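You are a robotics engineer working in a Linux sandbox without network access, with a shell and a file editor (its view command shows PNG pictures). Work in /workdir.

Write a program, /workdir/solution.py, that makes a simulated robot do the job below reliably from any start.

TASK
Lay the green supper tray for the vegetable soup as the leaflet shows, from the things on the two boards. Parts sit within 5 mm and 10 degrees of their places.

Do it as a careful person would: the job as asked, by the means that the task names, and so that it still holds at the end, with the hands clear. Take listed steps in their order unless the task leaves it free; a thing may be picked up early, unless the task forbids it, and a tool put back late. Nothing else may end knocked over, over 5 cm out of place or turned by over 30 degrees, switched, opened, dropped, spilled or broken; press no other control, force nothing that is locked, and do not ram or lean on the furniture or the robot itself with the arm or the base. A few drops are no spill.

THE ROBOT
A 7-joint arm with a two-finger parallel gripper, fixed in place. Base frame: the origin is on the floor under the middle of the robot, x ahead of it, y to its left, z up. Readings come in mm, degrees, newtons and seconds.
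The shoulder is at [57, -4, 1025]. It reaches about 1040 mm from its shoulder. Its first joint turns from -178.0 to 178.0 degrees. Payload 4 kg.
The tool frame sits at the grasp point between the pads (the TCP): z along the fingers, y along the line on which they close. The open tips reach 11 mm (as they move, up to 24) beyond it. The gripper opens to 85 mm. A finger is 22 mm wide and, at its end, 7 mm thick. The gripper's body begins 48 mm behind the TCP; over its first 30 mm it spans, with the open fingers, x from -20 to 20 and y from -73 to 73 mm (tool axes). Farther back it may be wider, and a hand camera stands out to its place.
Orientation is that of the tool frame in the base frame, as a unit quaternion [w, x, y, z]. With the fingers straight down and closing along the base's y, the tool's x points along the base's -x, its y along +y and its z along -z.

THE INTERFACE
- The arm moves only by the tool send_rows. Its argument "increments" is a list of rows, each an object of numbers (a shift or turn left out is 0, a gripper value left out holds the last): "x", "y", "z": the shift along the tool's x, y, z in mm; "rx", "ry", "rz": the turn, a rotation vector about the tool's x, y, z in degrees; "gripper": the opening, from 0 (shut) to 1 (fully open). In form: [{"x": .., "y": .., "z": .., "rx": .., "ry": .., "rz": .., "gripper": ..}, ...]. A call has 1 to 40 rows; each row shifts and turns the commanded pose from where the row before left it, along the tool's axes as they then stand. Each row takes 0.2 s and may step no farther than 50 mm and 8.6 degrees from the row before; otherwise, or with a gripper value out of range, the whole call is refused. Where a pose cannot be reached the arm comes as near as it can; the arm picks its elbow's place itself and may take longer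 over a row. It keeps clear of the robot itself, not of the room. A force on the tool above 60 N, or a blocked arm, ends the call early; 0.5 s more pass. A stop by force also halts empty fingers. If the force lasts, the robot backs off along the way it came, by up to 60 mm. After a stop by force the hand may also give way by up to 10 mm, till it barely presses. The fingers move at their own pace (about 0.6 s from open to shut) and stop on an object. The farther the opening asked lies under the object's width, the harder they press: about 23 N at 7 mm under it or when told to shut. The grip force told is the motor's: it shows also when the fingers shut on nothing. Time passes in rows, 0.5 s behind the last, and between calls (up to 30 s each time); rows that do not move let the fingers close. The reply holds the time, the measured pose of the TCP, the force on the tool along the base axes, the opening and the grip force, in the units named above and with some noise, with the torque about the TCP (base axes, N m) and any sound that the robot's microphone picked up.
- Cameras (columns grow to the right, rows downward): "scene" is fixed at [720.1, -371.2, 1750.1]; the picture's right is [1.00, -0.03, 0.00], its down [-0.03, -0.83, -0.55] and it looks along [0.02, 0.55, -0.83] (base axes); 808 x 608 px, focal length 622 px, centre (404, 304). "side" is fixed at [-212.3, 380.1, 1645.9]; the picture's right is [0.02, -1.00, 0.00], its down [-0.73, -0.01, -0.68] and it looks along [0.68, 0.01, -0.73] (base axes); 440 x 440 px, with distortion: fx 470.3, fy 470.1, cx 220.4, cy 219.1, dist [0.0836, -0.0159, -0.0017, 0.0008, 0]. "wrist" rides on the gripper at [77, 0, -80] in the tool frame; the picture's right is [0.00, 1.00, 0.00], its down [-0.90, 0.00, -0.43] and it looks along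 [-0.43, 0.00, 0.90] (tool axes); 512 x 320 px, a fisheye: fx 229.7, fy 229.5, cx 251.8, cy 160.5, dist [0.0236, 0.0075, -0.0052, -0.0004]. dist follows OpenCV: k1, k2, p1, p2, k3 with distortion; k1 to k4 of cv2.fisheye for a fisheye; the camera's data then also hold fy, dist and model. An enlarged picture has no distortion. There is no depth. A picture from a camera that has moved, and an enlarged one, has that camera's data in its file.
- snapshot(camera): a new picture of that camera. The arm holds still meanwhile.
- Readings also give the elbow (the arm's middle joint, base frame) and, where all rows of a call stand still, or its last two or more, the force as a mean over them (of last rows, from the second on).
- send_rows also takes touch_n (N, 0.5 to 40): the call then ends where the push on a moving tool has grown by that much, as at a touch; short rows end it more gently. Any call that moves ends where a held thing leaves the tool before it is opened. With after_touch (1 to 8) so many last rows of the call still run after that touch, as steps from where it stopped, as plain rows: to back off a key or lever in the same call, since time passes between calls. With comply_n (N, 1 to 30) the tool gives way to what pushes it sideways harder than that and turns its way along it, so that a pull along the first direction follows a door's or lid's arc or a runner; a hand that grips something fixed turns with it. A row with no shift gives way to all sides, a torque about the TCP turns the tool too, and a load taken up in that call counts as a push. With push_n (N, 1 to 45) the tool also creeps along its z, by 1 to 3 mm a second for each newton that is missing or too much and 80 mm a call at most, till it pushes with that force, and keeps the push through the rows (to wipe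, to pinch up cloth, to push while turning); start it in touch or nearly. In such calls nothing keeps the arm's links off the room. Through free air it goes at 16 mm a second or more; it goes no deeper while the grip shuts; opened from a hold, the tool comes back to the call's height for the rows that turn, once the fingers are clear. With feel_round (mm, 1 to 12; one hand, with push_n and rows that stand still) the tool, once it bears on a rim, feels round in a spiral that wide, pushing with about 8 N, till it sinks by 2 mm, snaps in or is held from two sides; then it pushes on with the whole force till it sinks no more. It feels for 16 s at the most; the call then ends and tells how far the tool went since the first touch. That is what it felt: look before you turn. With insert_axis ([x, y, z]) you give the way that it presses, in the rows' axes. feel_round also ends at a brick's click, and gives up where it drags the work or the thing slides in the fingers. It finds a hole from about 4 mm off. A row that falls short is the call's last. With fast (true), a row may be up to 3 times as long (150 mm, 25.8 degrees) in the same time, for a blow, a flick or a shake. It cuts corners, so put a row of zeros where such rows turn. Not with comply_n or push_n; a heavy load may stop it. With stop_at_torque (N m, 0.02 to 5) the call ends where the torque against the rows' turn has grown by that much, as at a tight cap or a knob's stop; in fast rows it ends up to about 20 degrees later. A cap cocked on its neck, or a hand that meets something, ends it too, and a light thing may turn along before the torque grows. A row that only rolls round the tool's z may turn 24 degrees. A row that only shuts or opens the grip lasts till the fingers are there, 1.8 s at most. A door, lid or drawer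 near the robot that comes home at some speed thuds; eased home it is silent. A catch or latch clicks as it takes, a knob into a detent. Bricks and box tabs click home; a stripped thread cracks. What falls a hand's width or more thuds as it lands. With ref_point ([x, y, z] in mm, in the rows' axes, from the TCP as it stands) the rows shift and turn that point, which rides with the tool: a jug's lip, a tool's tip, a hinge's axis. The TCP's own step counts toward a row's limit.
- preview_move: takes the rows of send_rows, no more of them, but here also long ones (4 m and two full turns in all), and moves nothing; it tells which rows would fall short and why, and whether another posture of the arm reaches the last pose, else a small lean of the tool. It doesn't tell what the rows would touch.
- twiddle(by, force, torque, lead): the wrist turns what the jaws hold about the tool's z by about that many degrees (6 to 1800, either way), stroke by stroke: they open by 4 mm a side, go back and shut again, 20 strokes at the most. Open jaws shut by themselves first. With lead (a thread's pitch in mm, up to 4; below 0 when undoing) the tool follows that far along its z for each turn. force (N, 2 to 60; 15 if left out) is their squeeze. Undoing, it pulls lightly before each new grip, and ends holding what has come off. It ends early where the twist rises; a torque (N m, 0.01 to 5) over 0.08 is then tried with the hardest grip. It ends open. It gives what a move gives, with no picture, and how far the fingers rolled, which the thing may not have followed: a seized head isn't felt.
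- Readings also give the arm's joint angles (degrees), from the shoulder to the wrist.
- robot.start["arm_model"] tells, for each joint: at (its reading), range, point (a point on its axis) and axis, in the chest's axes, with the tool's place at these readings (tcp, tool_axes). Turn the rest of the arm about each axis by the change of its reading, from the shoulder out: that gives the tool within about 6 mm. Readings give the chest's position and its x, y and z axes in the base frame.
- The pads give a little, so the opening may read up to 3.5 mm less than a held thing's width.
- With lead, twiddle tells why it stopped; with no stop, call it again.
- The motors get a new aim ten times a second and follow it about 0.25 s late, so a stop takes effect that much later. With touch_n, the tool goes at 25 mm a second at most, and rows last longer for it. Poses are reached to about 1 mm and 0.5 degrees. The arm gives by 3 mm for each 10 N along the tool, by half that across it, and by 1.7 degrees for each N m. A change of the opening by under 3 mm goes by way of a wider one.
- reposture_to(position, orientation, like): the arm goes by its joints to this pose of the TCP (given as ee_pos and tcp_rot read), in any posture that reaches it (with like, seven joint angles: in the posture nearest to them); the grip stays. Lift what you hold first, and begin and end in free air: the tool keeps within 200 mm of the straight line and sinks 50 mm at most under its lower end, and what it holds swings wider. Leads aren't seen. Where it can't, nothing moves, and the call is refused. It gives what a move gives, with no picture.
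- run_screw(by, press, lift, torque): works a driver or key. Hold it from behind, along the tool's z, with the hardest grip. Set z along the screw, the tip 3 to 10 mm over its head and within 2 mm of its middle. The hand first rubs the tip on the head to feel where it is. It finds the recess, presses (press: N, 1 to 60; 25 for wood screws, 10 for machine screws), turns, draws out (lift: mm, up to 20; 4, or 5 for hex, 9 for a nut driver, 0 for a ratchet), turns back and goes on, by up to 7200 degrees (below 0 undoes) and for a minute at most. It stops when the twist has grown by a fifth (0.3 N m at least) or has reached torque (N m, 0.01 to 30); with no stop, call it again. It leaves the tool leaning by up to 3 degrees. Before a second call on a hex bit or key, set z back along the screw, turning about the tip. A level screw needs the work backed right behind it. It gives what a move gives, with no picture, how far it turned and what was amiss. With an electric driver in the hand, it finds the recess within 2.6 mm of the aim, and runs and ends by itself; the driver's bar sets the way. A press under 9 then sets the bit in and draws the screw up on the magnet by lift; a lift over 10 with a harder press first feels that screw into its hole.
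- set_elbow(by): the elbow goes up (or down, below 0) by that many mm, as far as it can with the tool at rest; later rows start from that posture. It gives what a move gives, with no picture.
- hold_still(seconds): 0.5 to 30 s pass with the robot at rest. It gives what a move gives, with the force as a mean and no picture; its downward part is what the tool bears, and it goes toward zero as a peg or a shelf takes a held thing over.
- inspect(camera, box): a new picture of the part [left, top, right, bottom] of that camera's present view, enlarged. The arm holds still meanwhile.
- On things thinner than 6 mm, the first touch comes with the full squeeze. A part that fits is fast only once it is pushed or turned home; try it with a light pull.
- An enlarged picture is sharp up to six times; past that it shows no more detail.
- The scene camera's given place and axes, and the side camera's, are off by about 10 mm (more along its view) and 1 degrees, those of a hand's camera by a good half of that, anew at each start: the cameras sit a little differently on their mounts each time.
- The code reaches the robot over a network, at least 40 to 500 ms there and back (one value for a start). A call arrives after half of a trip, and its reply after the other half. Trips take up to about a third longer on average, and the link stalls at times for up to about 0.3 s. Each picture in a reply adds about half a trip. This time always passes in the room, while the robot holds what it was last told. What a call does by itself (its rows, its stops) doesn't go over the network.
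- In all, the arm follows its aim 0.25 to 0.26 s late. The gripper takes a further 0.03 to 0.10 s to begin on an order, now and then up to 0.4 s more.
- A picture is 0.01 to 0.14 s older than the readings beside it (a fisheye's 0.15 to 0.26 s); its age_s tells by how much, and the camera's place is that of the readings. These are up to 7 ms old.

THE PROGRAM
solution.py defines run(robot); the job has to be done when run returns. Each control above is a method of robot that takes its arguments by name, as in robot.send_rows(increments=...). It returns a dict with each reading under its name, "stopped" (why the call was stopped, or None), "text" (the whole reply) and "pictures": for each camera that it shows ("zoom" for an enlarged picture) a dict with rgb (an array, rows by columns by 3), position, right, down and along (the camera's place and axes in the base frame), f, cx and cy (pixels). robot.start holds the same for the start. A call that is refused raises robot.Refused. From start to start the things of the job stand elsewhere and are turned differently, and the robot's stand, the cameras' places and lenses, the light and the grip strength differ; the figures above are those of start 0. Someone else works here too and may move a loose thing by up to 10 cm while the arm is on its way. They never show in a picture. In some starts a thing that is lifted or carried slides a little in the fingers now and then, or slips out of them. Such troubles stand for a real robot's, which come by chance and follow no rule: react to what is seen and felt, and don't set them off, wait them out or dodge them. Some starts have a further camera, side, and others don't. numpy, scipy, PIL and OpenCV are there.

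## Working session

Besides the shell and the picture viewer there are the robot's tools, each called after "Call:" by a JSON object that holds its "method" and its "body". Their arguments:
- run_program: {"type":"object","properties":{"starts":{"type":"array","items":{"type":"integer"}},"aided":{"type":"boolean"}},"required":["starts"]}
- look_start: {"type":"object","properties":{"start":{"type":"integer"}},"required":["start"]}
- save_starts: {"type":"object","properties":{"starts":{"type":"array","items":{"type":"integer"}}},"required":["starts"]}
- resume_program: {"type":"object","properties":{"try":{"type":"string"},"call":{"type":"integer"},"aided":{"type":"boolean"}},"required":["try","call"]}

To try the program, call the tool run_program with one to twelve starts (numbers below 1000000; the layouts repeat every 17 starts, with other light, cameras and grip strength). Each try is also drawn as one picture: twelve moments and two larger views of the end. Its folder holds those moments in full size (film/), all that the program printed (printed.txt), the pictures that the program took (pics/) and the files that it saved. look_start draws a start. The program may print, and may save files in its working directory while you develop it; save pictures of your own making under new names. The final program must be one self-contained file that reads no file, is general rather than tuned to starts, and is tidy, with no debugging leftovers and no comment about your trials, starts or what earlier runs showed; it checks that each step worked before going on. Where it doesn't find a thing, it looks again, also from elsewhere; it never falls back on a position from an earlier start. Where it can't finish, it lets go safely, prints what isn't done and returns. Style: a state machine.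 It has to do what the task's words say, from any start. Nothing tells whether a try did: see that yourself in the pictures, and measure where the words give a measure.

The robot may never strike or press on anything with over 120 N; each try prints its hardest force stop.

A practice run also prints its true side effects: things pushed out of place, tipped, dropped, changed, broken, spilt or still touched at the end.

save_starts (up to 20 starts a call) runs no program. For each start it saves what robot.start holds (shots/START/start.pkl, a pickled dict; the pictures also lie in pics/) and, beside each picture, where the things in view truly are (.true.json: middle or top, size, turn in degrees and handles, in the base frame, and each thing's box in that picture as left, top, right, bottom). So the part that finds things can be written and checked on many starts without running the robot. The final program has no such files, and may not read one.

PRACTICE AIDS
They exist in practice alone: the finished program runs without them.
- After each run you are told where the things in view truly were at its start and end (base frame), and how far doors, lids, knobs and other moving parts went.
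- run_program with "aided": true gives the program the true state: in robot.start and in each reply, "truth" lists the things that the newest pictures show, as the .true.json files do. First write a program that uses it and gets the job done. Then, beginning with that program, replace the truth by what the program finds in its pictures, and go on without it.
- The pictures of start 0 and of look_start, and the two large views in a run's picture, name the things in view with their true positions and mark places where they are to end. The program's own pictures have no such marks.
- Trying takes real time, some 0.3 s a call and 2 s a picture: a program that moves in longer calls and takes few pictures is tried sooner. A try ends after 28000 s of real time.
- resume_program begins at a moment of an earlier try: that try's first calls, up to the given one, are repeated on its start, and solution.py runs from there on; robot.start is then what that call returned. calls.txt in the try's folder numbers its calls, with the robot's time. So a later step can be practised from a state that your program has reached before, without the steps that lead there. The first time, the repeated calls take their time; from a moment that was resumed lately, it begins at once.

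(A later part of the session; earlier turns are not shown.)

View /workdir/runs/001_start0/pics/001_zoom.png

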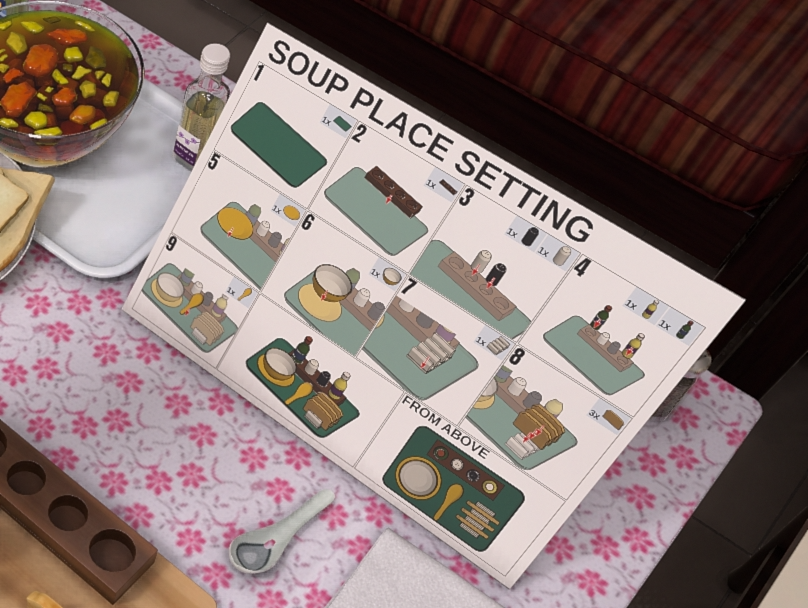

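View /workdir/runs/001_start0/pics/002_zoom.png

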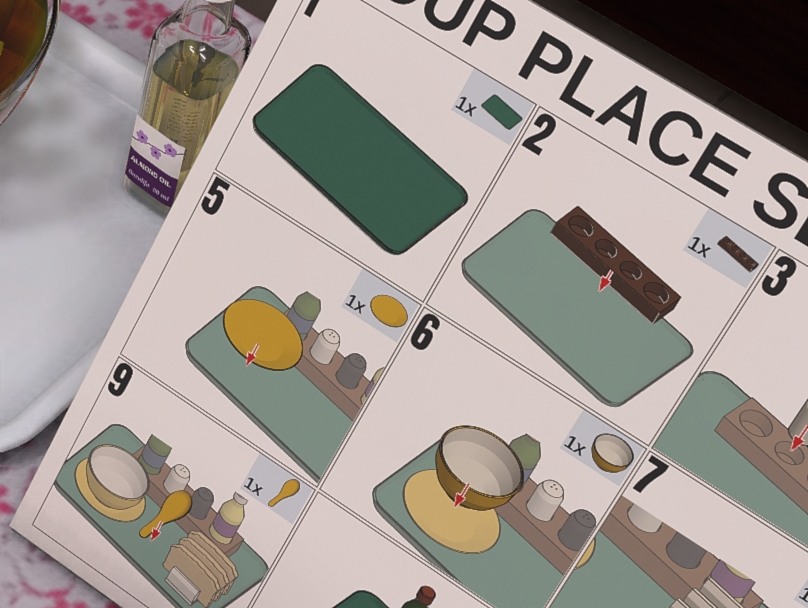

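View /workdir/runs/001_start0/pics/003_zoom.png

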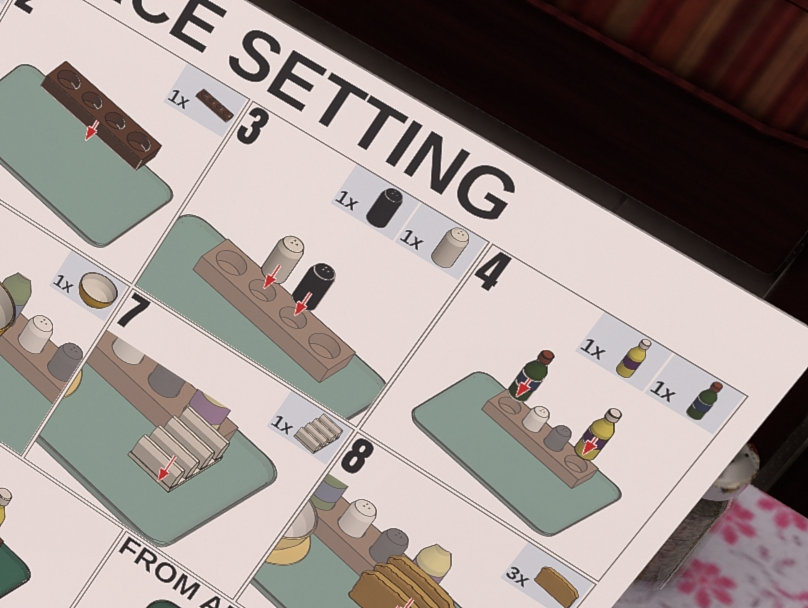

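View /workdir/runs/001_start0/pics/005_zoom.png

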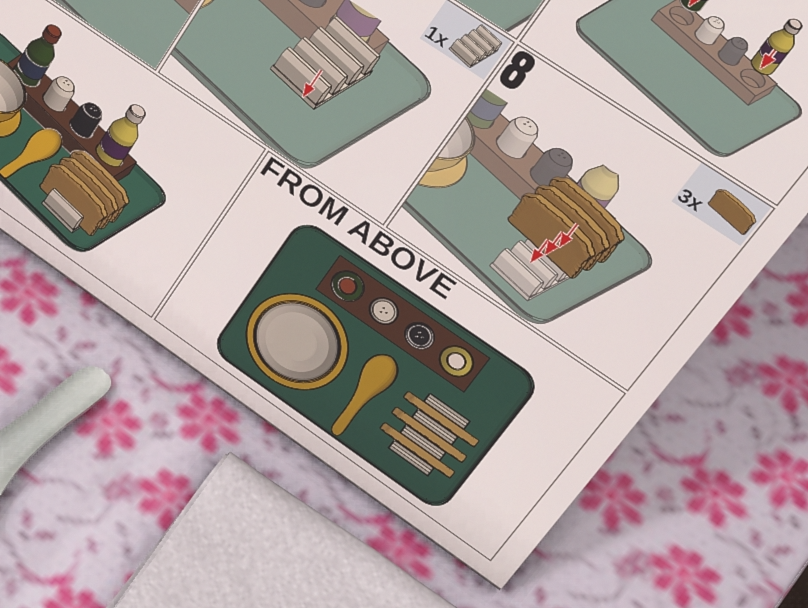

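View /workdir/runs/001_start0/film.png

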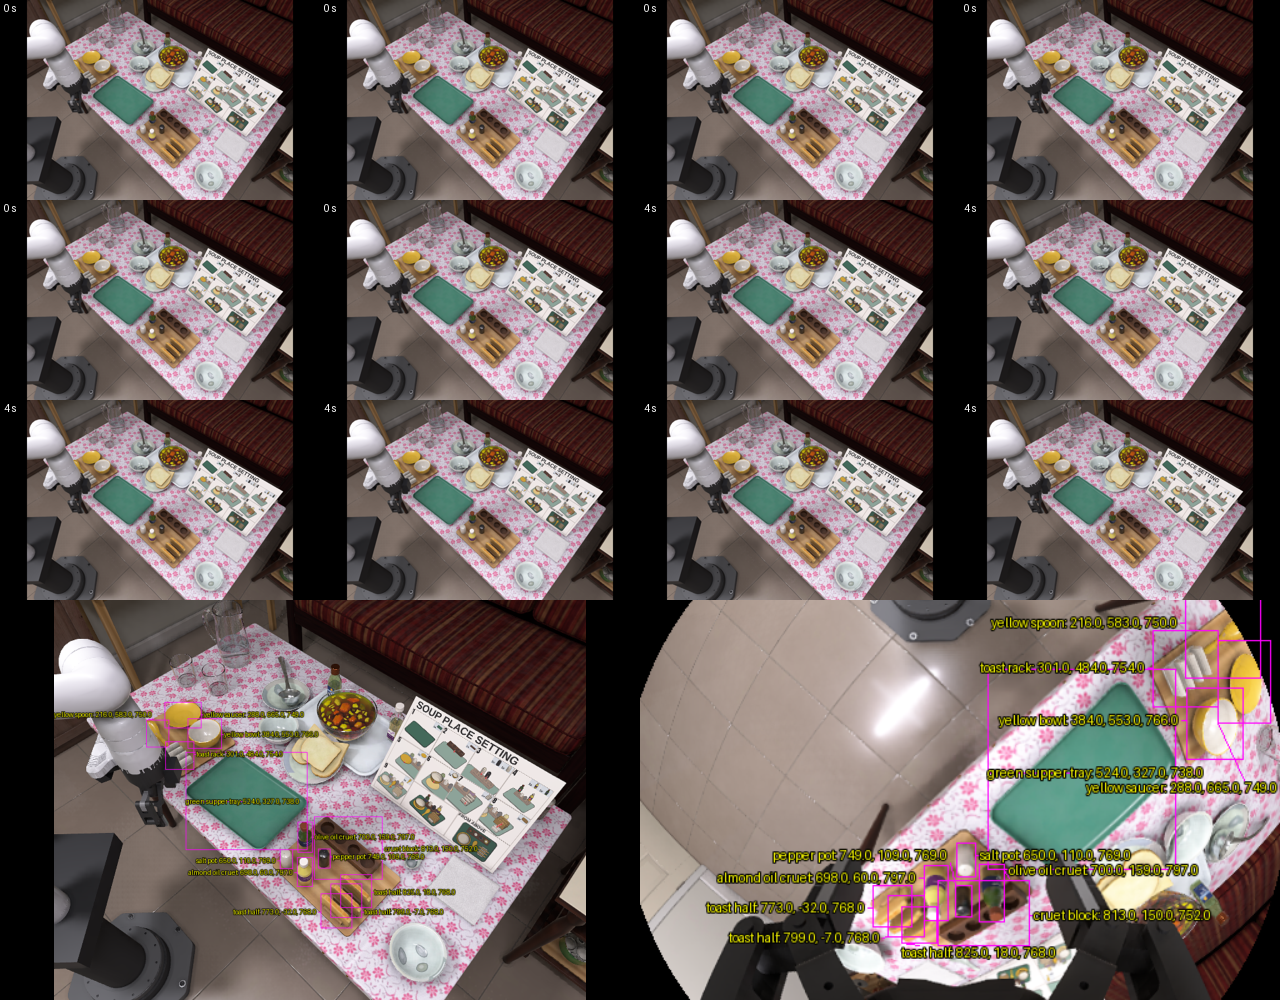

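```bash
cd /workdir; ls shots/1/pics; python3 -c "
from PIL import Image
import glob
for g in range(3):
    ids=list(range(17))[g*6:g*6+6]
    W=Image.new('RGB',(808*2,608*3))
    for k,i in enumerate(ids):
        W.paste(Image.open(f'shots/{i}/pics/000_scene.png').convert('RGB'),((k%2)*808,(k//2)*608))
    W.save(f'pics/m{g}.png')
"
python3 - <<'EOF'
import json,pickle
for i in range(17):
    s=pickle.load(open(f'/workdir/shots/{i}/start.pkl','rb'))
    print(i, s['ee_pos'], s['tcp_rot'], s['chest position'], list(s['pictures']), s['pictures']['scene']['position'], s['pictures']['scene']['f'], s['pictures']['scene']['rgb'].shape)
    for t in json.load(open(f'/workdir/shots/{i}/pics/000_scene.true.json'))['things']:
        print('   ',t['name'],t['centre'],t['size'],t['yaw'],t['tilt'],t['foot_top_z'])
EOF
```

```text
000_scene.json
000_scene.png
000_scene.true.json
000_side.json
000_side.png
000_side.true.json
000_wrist.json
000_wrist.png
000_wrist.true.json
0 [431.8, 92.3, 1074.0] [0.0, -0.001, 1.0, 0.0] [0.1, 0.1, 1025.0] ['scene', 'wrist', 'side'] [ 720.1 -371.2 1750.1] 621.6 (608, 808, 3)
    green supper tray [524.0, 327.0, 738.0] [320.0, 215.0, 16.0] -41.0 0 [730.0, 746.0]
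    cruet block [813.0, 150.0, 752.0] [200.0, 54.0, 26.0] -46.0 0 [739.0, 765.0]
    olive oil cruet [700.0, 159.0, 797.0] [36.0, 36.0, 116.0] -46.0 0 [739.0, 855.0]
    salt pot [650.0, 110.0, 769.0] [31.0, 31.0, 61.0] -46.0 0 [739.0, 800.0]
    pepper pot [749.0, 109.0, 769.0] [31.0, 31.0, 61.0] -46.0 0 [739.0, 800.0]
    almond oil cruet [698.0, 60.0, 797.0] [36.0, 36.0, 116.0] -46.0 0 [739.0, 855.0]
    yellow saucer [288.0, 665.0, 749.0] [122.0, 122.0, 20.0] -50.0 0 [739.0, 759.0]
    yellow bowl [384.0, 553.0, 766.0] [104.0, 104.0, 54.0] -50.0 0 [739.0, 793.0]
    toast rack [301.0, 484.0, 754.0] [54.0, 90.0, 31.0] 40.0 0 [739.0, 770.0]
    toast half [773.0, -32.0, 768.0] [96.0, 11.0, 58.0] -46.0 0 [739.0, 797.0]
    toast half [799.0, -7.0, 768.0] [96.0, 11.0, 58.0] -46.0 0 [739.0, 797.0]
    toast half [825.0, 18.0, 768.0] [96.0, 11.0, 58.0] -46.0 0 [739.0, 797.0]
    yellow spoon [216.0, 583.0, 750.0] [125.0, 32.0, 38.0] -50.0 23 [708.0, 792.0]
1 [103.8, 447.7, 1021.5] [0.0, 0.0, 1.0, 0.0] [-0.1, -0.1, 1024.9] ['scene', 'wrist', 'side'] [ 937.3 -405.  1706.7] 699.6 (608, 808, 3)
    green supper tray [498.0, 321.0, 738.0] [320.0, 215.0, 16.0] -45.0 0 [730.0, 746.0]
    cruet block [806.0, 157.0, 752.0] [200.0, 54.0, 26.0] -44.0 0 [739.0, 765.0]
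    olive oil cruet [693.0, 163.0, 797.0] [36.0, 36.0, 116.0] -44.0 0 [739.0, 855.0]
    salt pot [644.0, 113.0, 769.0] [31.0, 31.0, 61.0] -44.0 0 [739.0, 800.0]
    pepper pot [743.0, 114.0, 769.0] [31.0, 31.0, 61.0] -44.0 0 [739.0, 800.0]
    almond oil cruet [694.0, 64.0, 797.0] [36.0, 36.0, 116.0] -44.0 0 [739.0, 855.0]
    yellow saucer [261.0, 663.0, 749.0] [122.0, 122.0, 20.0] -49.0 0 [739.0, 759.0]
    yellow bowl [359.0, 553.0, 766.0] [104.0, 104.0, 54.0] -49.0 0 [739.0, 793.0]
    toast rack [277.0, 482.0, 754.0] [54.0, 90.0, 31.0] 41.0 0 [739.0, 770.0]
    toast half [771.0, -25.0, 768.0] [96.0, 11.0, 58.0] -44.0 0 [739.0, 797.0]
    toast half [796.0, 0.0, 768.0] [96.0, 11.0, 58.0] -44.0 0 [739.0, 797.0]
    toast half [822.0, 26.0, 768.0] [96.0, 11.0, 58.0] -44.0 0 [739.0, 797.0]
    yellow spoon [190.0, 580.0, 750.0] [125.0, 32.0, 38.0] -49.0 23 [708.0, 792.0]
    beech board [279.0, 584.0, 734.0] [280.0, 215.0, 9.0] -49.0 0 [730.0, 739.0]
2 [502.5, -79.4, 1043.1] [0.0, 0.0, 1.0, 0.0] [-0.0, 0.1, 1024.7] ['scene', 'wrist', 'side'] [ 898.8 -481.  1605.6] 726.9 (608, 808, 3)
    green supper tray [534.0, 337.0, 738.0] [320.0, 215.0, 16.0] -47.0 0 [730.0, 746.0]
    cruet block [795.0, 137.0, 752.0] [200.0, 54.0, 26.0] -48.0 0 [739.0, 765.0]
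    olive oil cruet [683.0, 150.0, 797.0] [36.0, 36.0, 116.0] -48.0 0 [739.0, 855.0]
    salt pot [631.0, 103.0, 769.0] [31.0, 31.0, 61.0] -48.0 0 [739.0, 800.0]
    pepper pot [730.0, 98.0, 769.0] [31.0, 31.0, 61.0] -48.0 0 [739.0, 800.0]
    almond oil cruet [678.0, 51.0, 797.0] [36.0, 36.0, 116.0] -48.0 0 [739.0, 855.0]
    yellow saucer [251.0, 651.0, 749.0] [122.0, 122.0, 20.0] -42.0 0 [739.0, 759.0]
    yellow bowl [361.0, 554.0, 766.0] [104.0, 104.0, 54.0] -42.0 0 [739.0, 793.0]
    toast rack [288.0, 474.0, 754.0] [54.0, 90.0, 31.0] 48.0 0 [739.0, 770.0]
    toast half [749.0, -44.0, 768.0] [96.0, 11.0, 58.0] -48.0 0 [739.0, 797.0]
    toast half [776.0, -19.0, 768.0] [96.0, 11.0, 58.0] -48.0 0 [739.0, 797.0]
    toast half [803.0, 5.0, 768.0] [96.0, 11.0, 58.0] -48.0 0 [739.0, 797.0]
    yellow spoon [190.0, 560.0, 750.0] [125.0, 32.0, 38.0] -42.0 23 [708.0, 792.0]
    beech board [760.0, 71.0, 742.0] [280.0, 215.0, 25.0] -48.0 0 [730.0, 755.0]
3 [245.4, 388.8, 1000.2] [0.0, 0.0, 1.0, 0.0] [-0.1, 0.1, 1024.7] ['scene', 'wrist', 'side'] [ 975.2 -292.5 1725.6] 623.3 (608, 808, 3)
    green supper tray [552.0, 319.0, 738.0] [320.0, 215.0, 16.0] -46.0 0 [730.0, 746.0]
    cruet block [787.0, 130.0, 752.0] [200.0, 54.0, 26.0] -44.0 0 [739.0, 765.0]
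    olive oil cruet [673.0, 135.0, 797.0] [36.0, 36.0, 116.0] -44.0 0 [739.0, 855.0]
    salt pot [625.0, 84.0, 769.0] [31.0, 31.0, 61.0] -44.0 0 [739.0, 800.0]
    pepper pot [724.0, 86.0, 769.0] [31.0, 31.0, 61.0] -44.0 0 [739.0, 800.0]
    almond oil cruet [675.0, 36.0, 797.0] [36.0, 36.0, 116.0] -44.0 0 [739.0, 855.0]
    yellow saucer [269.0, 634.0, 749.0] [122.0, 122.0, 20.0] -46.0 0 [739.0, 759.0]
    yellow bowl [373.0, 530.0, 766.0] [104.0, 104.0, 54.0] -46.0 0 [739.0, 793.0]
    toast rack [295.0, 455.0, 754.0] [54.0, 90.0, 31.0] 44.0 0 [739.0, 770.0]
    toast half [754.0, -53.0, 768.0] [96.0, 11.0, 58.0] -44.0 0 [739.0, 797.0]
    toast half [779.0, -27.0, 768.0] [96.0, 11.0, 58.0] -44.0 0 [739.0, 797.0]
    toast half [804.0, -1.0, 768.0] [96.0, 11.0, 58.0] -44.0 0 [739.0, 797.0]
    yellow spoon [203.0, 547.0, 750.0] [125.0, 32.0, 38.0] -46.0 23 [708.0, 792.0]
    beech board [292.0, 556.0, 734.0] [280.0, 215.0, 9.0] -46.0 0 [730.0, 739.0]
4 [540.4, -58.3, 1014.8] [0.001, 0.0, 1.0, 0.0] [0.1, -0.1, 1024.7] ['scene', 'wrist', 'side'] [-195.2  462.1 1676.8] 582.6 (608, 808, 3)
    green supper tray [498.0, 299.0, 738.0] [320.0, 215.0, 16.0] -45.0 0 [730.0, 746.0]
    cruet block [816.0, 140.0, 752.0] [200.0, 54.0, 26.0] -47.0 0 [739.0, 765.0]
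    olive oil cruet [704.0, 151.0, 797.0] [36.0, 36.0, 116.0] -47.0 0 [739.0, 855.0]
    salt pot [652.0, 104.0, 769.0] [31.0, 31.0, 61.0] -47.0 0 [739.0, 800.0]
    pepper pot [751.0, 100.0, 769.0] [31.0, 31.0, 61.0] -47.0 0 [739.0, 800.0]
    almond oil cruet [700.0, 52.0, 797.0] [36.0, 36.0, 116.0] -47.0 0 [739.0, 855.0]
    yellow saucer [253.0, 666.0, 749.0] [122.0, 122.0, 20.0] -49.0 0 [739.0, 759.0]
    yellow bowl [351.0, 556.0, 766.0] [104.0, 104.0, 54.0] -49.0 0 [739.0, 793.0]
    toast rack [269.0, 486.0, 754.0] [54.0, 90.0, 31.0] 41.0 0 [739.0, 770.0]
    toast half [772.0, -41.0, 768.0] [96.0, 11.0, 58.0] -47.0 0 [739.0, 797.0]
    toast half [799.0, -17.0, 768.0] [96.0, 11.0, 58.0] -47.0 0 [739.0, 797.0]
    toast half [825.0, 8.0, 768.0] [96.0, 11.0, 58.0] -47.0 0 [739.0, 797.0]
    yellow spoon [182.0, 583.0, 750.0] [125.0, 32.0, 38.0] -49.0 23 [708.0, 792.0]
    beech board [782.0, 74.0, 742.0] [280.0, 215.0, 25.0] -47.0 0 [730.0, 755.0]
5 [292.9, 372.9, 1033.6] [0.0, 0.0, 1.0, 0.001] [-0.1, 0.1, 1024.8] ['scene', 'wrist', 'side'] [ 994.7 -375.6 1672.1] 658.0 (608, 808, 3)
    green supper tray [540.0, 299.0, 738.0] [320.0, 215.0, 16.0] -37.0 0 [730.0, 746.0]
    cruet block [809.0, 131.0, 752.0] [200.0, 54.0, 26.0] -44.0 0 [739.0, 765.0]
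    olive oil cruet [695.0, 137.0, 797.0] [36.0, 36.0, 116.0] -44.0 0 [739.0, 855.0]
    salt pot [646.0, 87.0, 769.0] [31.0, 31.0, 61.0] -44.0 0 [739.0, 800.0]
    pepper pot [745.0, 88.0, 769.0] [31.0, 31.0, 61.0] -44.0 0 [739.0, 800.0]
    almond oil cruet [696.0, 38.0, 797.0] [36.0, 36.0, 116.0] -44.0 0 [739.0, 855.0]
    yellow saucer [254.0, 644.0, 749.0] [122.0, 122.0, 20.0] -38.0 0 [739.0, 759.0]
    yellow bowl [371.0, 555.0, 766.0] [104.0, 104.0, 54.0] -38.0 0 [739.0, 793.0]
    toast rack [305.0, 470.0, 754.0] [54.0, 90.0, 31.0] 52.0 0 [739.0, 770.0]
    toast half [774.0, -52.0, 768.0] [96.0, 11.0, 58.0] -44.0 0 [739.0, 797.0]
    toast half [799.0, -26.0, 768.0] [96.0, 11.0, 58.0] -44.0 0 [739.0, 797.0]
    toast half [824.0, 0.0, 768.0] [96.0, 11.0, 58.0] -44.0 0 [739.0, 797.0]
    yellow spoon [201.0, 549.0, 750.0] [125.0, 32.0, 38.0] -38.0 23 [708.0, 792.0]
    beech board [288.0, 570.0, 734.0] [280.0, 215.0, 9.0] -38.0 0 [730.0, 739.0]
6 [223.9, 401.7, 1015.0] [0.0, 0.0, 1.0, 0.0] [0.1, 0.1, 1024.7] ['scene', 'wrist', 'side'] [ 821.3 -593.8 1538.4] 638.1 (608, 808, 3)
    green supper tray [529.0, 310.0, 738.0] [320.0, 215.0, 16.0] -41.0 0 [730.0, 746.0]
    cruet block [822.0, 139.0, 752.0] [200.0, 54.0, 26.0] -48.0 0 [739.0, 765.0]
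    olive oil cruet [710.0, 151.0, 797.0] [36.0, 36.0, 116.0] -48.0 0 [739.0, 855.0]
    salt pot [658.0, 104.0, 769.0] [31.0, 31.0, 61.0] -48.0 0 [739.0, 800.0]
    pepper pot [757.0, 99.0, 769.0] [31.0, 31.0, 61.0] -48.0 0 [739.0, 800.0]
    almond oil cruet [705.0, 52.0, 797.0] [36.0, 36.0, 116.0] -48.0 0 [739.0, 855.0]
    yellow saucer [233.0, 641.0, 749.0] [122.0, 122.0, 20.0] -45.0 0 [739.0, 759.0]
    yellow bowl [338.0, 538.0, 766.0] [104.0, 104.0, 54.0] -45.0 0 [739.0, 793.0]
    toast rack [261.0, 462.0, 754.0] [54.0, 90.0, 31.0] 45.0 0 [739.0, 770.0]
    toast half [777.0, -42.0, 768.0] [96.0, 11.0, 58.0] -48.0 0 [739.0, 797.0]
    toast half [803.0, -18.0, 768.0] [96.0, 11.0, 58.0] -48.0 0 [739.0, 797.0]
    toast half [830.0, 6.0, 768.0] [96.0, 11.0, 58.0] -48.0 0 [739.0, 797.0]
    yellow spoon [168.0, 554.0, 750.0] [125.0, 32.0, 38.0] -45.0 23 [708.0, 792.0]
    beech board [257.0, 563.0, 734.0] [280.0, 215.0, 9.0] -45.0 0 [730.0, 739.0]
7 [373.5, 216.8, 1058.4] [0.0, 0.0, 1.0, 0.0] [0.1, -0.1, 1024.7] ['scene', 'wrist', 'side'] [ 1217.6 -1065.7  1955. ] 835.2 (608, 808, 3)
    green supper tray [517.0, 325.0, 738.0] [320.0, 215.0, 16.0] -40.0 0 [730.0, 746.0]
    cruet block [807.0, 155.0, 752.0] [200.0, 54.0, 26.0] -47.0 0 [739.0, 765.0]
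    olive oil cruet [694.0, 166.0, 797.0] [36.0, 36.0, 116.0] -47.0 0 [739.0, 855.0]
    salt pot [643.0, 119.0, 769.0] [31.0, 31.0, 61.0] -47.0 0 [739.0, 800.0]
    pepper pot [742.0, 115.0, 769.0] [31.0, 31.0, 61.0] -47.0 0 [739.0, 800.0]
    almond oil cruet [691.0, 67.0, 797.0] [36.0, 36.0, 116.0] -47.0 0 [739.0, 855.0]
    yellow saucer [248.0, 647.0, 749.0] [122.0, 122.0, 20.0] -50.0 0 [739.0, 759.0]
    yellow bowl [345.0, 536.0, 766.0] [104.0, 104.0, 54.0] -50.0 0 [739.0, 793.0]
    toast rack [262.0, 466.0, 754.0] [54.0, 90.0, 31.0] 40.0 0 [739.0, 770.0]
    toast half [763.0, -26.0, 768.0] [96.0, 11.0, 58.0] -47.0 0 [739.0, 797.0]
    toast half [790.0, -2.0, 768.0] [96.0, 11.0, 58.0] -47.0 0 [739.0, 797.0]
    toast half [816.0, 23.0, 768.0] [96.0, 11.0, 58.0] -47.0 0 [739.0, 797.0]
    yellow spoon [176.0, 564.0, 750.0] [125.0, 32.0, 38.0] -50.0 23 [708.0, 792.0]
8 [450.6, 91.6, 1034.7] [0.0, 0.0, 1.0, 0.0] [0.0, -0.0, 1024.7] ['scene', 'wrist', 'side'] [ 896.8 -337.1 1742.1] 626.3 (608, 808, 3)
    green supper tray [528.0, 301.0, 738.0] [320.0, 215.0, 16.0] -41.0 0 [730.0, 746.0]
    cruet block [801.0, 143.0, 752.0] [200.0, 54.0, 26.0] -43.0 0 [739.0, 765.0]
    olive oil cruet [688.0, 146.0, 797.0] [36.0, 36.0, 116.0] -43.0 0 [739.0, 855.0]
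    salt pot [640.0, 94.0, 769.0] [31.0, 31.0, 61.0] -43.0 0 [739.0, 800.0]
    pepper pot [739.0, 98.0, 769.0] [31.0, 31.0, 61.0] -43.0 0 [739.0, 800.0]
    almond oil cruet [691.0, 47.0, 797.0] [36.0, 36.0, 116.0] -43.0 0 [739.0, 855.0]
    yellow saucer [298.0, 651.0, 749.0] [122.0, 122.0, 20.0] -45.0 0 [739.0, 759.0]
    yellow bowl [403.0, 548.0, 766.0] [104.0, 104.0, 54.0] -45.0 0 [739.0, 793.0]
    toast rack [326.0, 472.0, 754.0] [54.0, 90.0, 31.0] 45.0 0 [739.0, 770.0]
    toast half [771.0, -41.0, 768.0] [96.0, 11.0, 58.0] -43.0 0 [739.0, 797.0]
    toast half [795.0, -15.0, 768.0] [96.0, 11.0, 58.0] -43.0 0 [739.0, 797.0]
    toast half [820.0, 12.0, 768.0] [96.0, 11.0, 58.0] -43.0 0 [739.0, 797.0]
    yellow spoon [233.0, 564.0, 750.0] [125.0, 32.0, 38.0] -45.0 23 [708.0, 792.0]
    beech board [772.0, 74.0, 742.0] [280.0, 215.0, 25.0] -43.0 0 [730.0, 755.0]
9 [458.9, -32.5, 1067.8] [0.001, 0.0, 1.0, 0.0] [-0.2, -0.3, 1024.8] ['scene', 'wrist', 'side'] [-143.4  400.1 1714.4] 615.6 (608, 808, 3)
    green supper tray [525.0, 308.0, 738.0] [320.0, 215.0, 16.0] -46.0 0 [730.0, 746.0]
    cruet block [800.0, 149.0, 752.0] [200.0, 54.0, 26.0] -45.0 0 [739.0, 765.0]
    olive oil cruet [687.0, 155.0, 797.0] [36.0, 36.0, 116.0] -45.0 0 [739.0, 855.0]
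    salt pot [638.0, 105.0, 769.0] [31.0, 31.0, 61.0] -45.0 0 [739.0, 800.0]
    pepper pot [737.0, 106.0, 769.0] [31.0, 31.0, 61.0] -45.0 0 [739.0, 800.0]
    almond oil cruet [688.0, 56.0, 797.0] [36.0, 36.0, 116.0] -45.0 0 [739.0, 855.0]
    yellow saucer [292.0, 669.0, 749.0] [122.0, 122.0, 20.0] -49.0 0 [739.0, 759.0]
    yellow bowl [390.0, 559.0, 766.0] [104.0, 104.0, 54.0] -49.0 0 [739.0, 793.0]
    toast rack [309.0, 488.0, 754.0] [54.0, 90.0, 31.0] 41.0 0 [739.0, 770.0]
    toast half [765.0, -34.0, 768.0] [96.0, 11.0, 58.0] -45.0 0 [739.0, 797.0]
    toast half [790.0, -8.0, 768.0] [96.0, 11.0, 58.0] -45.0 0 [739.0, 797.0]
    toast half [815.0, 17.0, 768.0] [96.0, 11.0, 58.0] -45.0 0 [739.0, 797.0]
    yellow spoon [221.0, 585.0, 750.0] [125.0, 32.0, 38.0] -49.0 23 [708.0, 792.0]
10 [491.4, 241.9, 1049.9] [0.0, 0.0, 1.0, 0.0] [-0.1, 0.1, 1024.7] ['scene', 'wrist', 'side'] [-399.3  353.7 1436.5] 835.2 (608, 808, 3)
    green supper tray [544.0, 303.0, 738.0] [320.0, 215.0, 16.0] -47.0 0 [730.0, 746.0]
    cruet block [789.0, 115.0, 752.0] [200.0, 54.0, 26.0] -44.0 0 [739.0, 765.0]
    olive oil cruet [676.0, 120.0, 797.0] [36.0, 36.0, 116.0] -44.0 0 [739.0, 855.0]
    salt pot [627.0, 69.0, 769.0] [31.0, 31.0, 61.0] -44.0 0 [739.0, 800.0]
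    pepper pot [726.0, 71.0, 769.0] [31.0, 31.0, 61.0] -44.0 0 [739.0, 800.0]
    almond oil cruet [678.0, 21.0, 797.0] [36.0, 36.0, 116.0] -44.0 0 [739.0, 855.0]
    yellow saucer [253.0, 637.0, 749.0] [122.0, 122.0, 20.0] -41.0 0 [739.0, 759.0]
    yellow bowl [364.0, 541.0, 766.0] [104.0, 104.0, 54.0] -41.0 0 [739.0, 793.0]
    toast rack [293.0, 460.0, 754.0] [54.0, 90.0, 31.0] 49.0 0 [739.0, 770.0]
    toast half [756.0, -68.0, 768.0] [96.0, 11.0, 58.0] -44.0 0 [739.0, 797.0]
    toast half [781.0, -42.0, 768.0] [96.0, 11.0, 58.0] -44.0 0 [739.0, 797.0]
    toast half [806.0, -16.0, 768.0] [96.0, 11.0, 58.0] -44.0 0 [739.0, 797.0]
    yellow spoon [193.0, 545.0, 750.0] [125.0, 32.0, 38.0] -41.0 23 [708.0, 792.0]Traceback (most recent call last):
  File "<stdin>", line 6, in <module>
KeyError: 'size'
```

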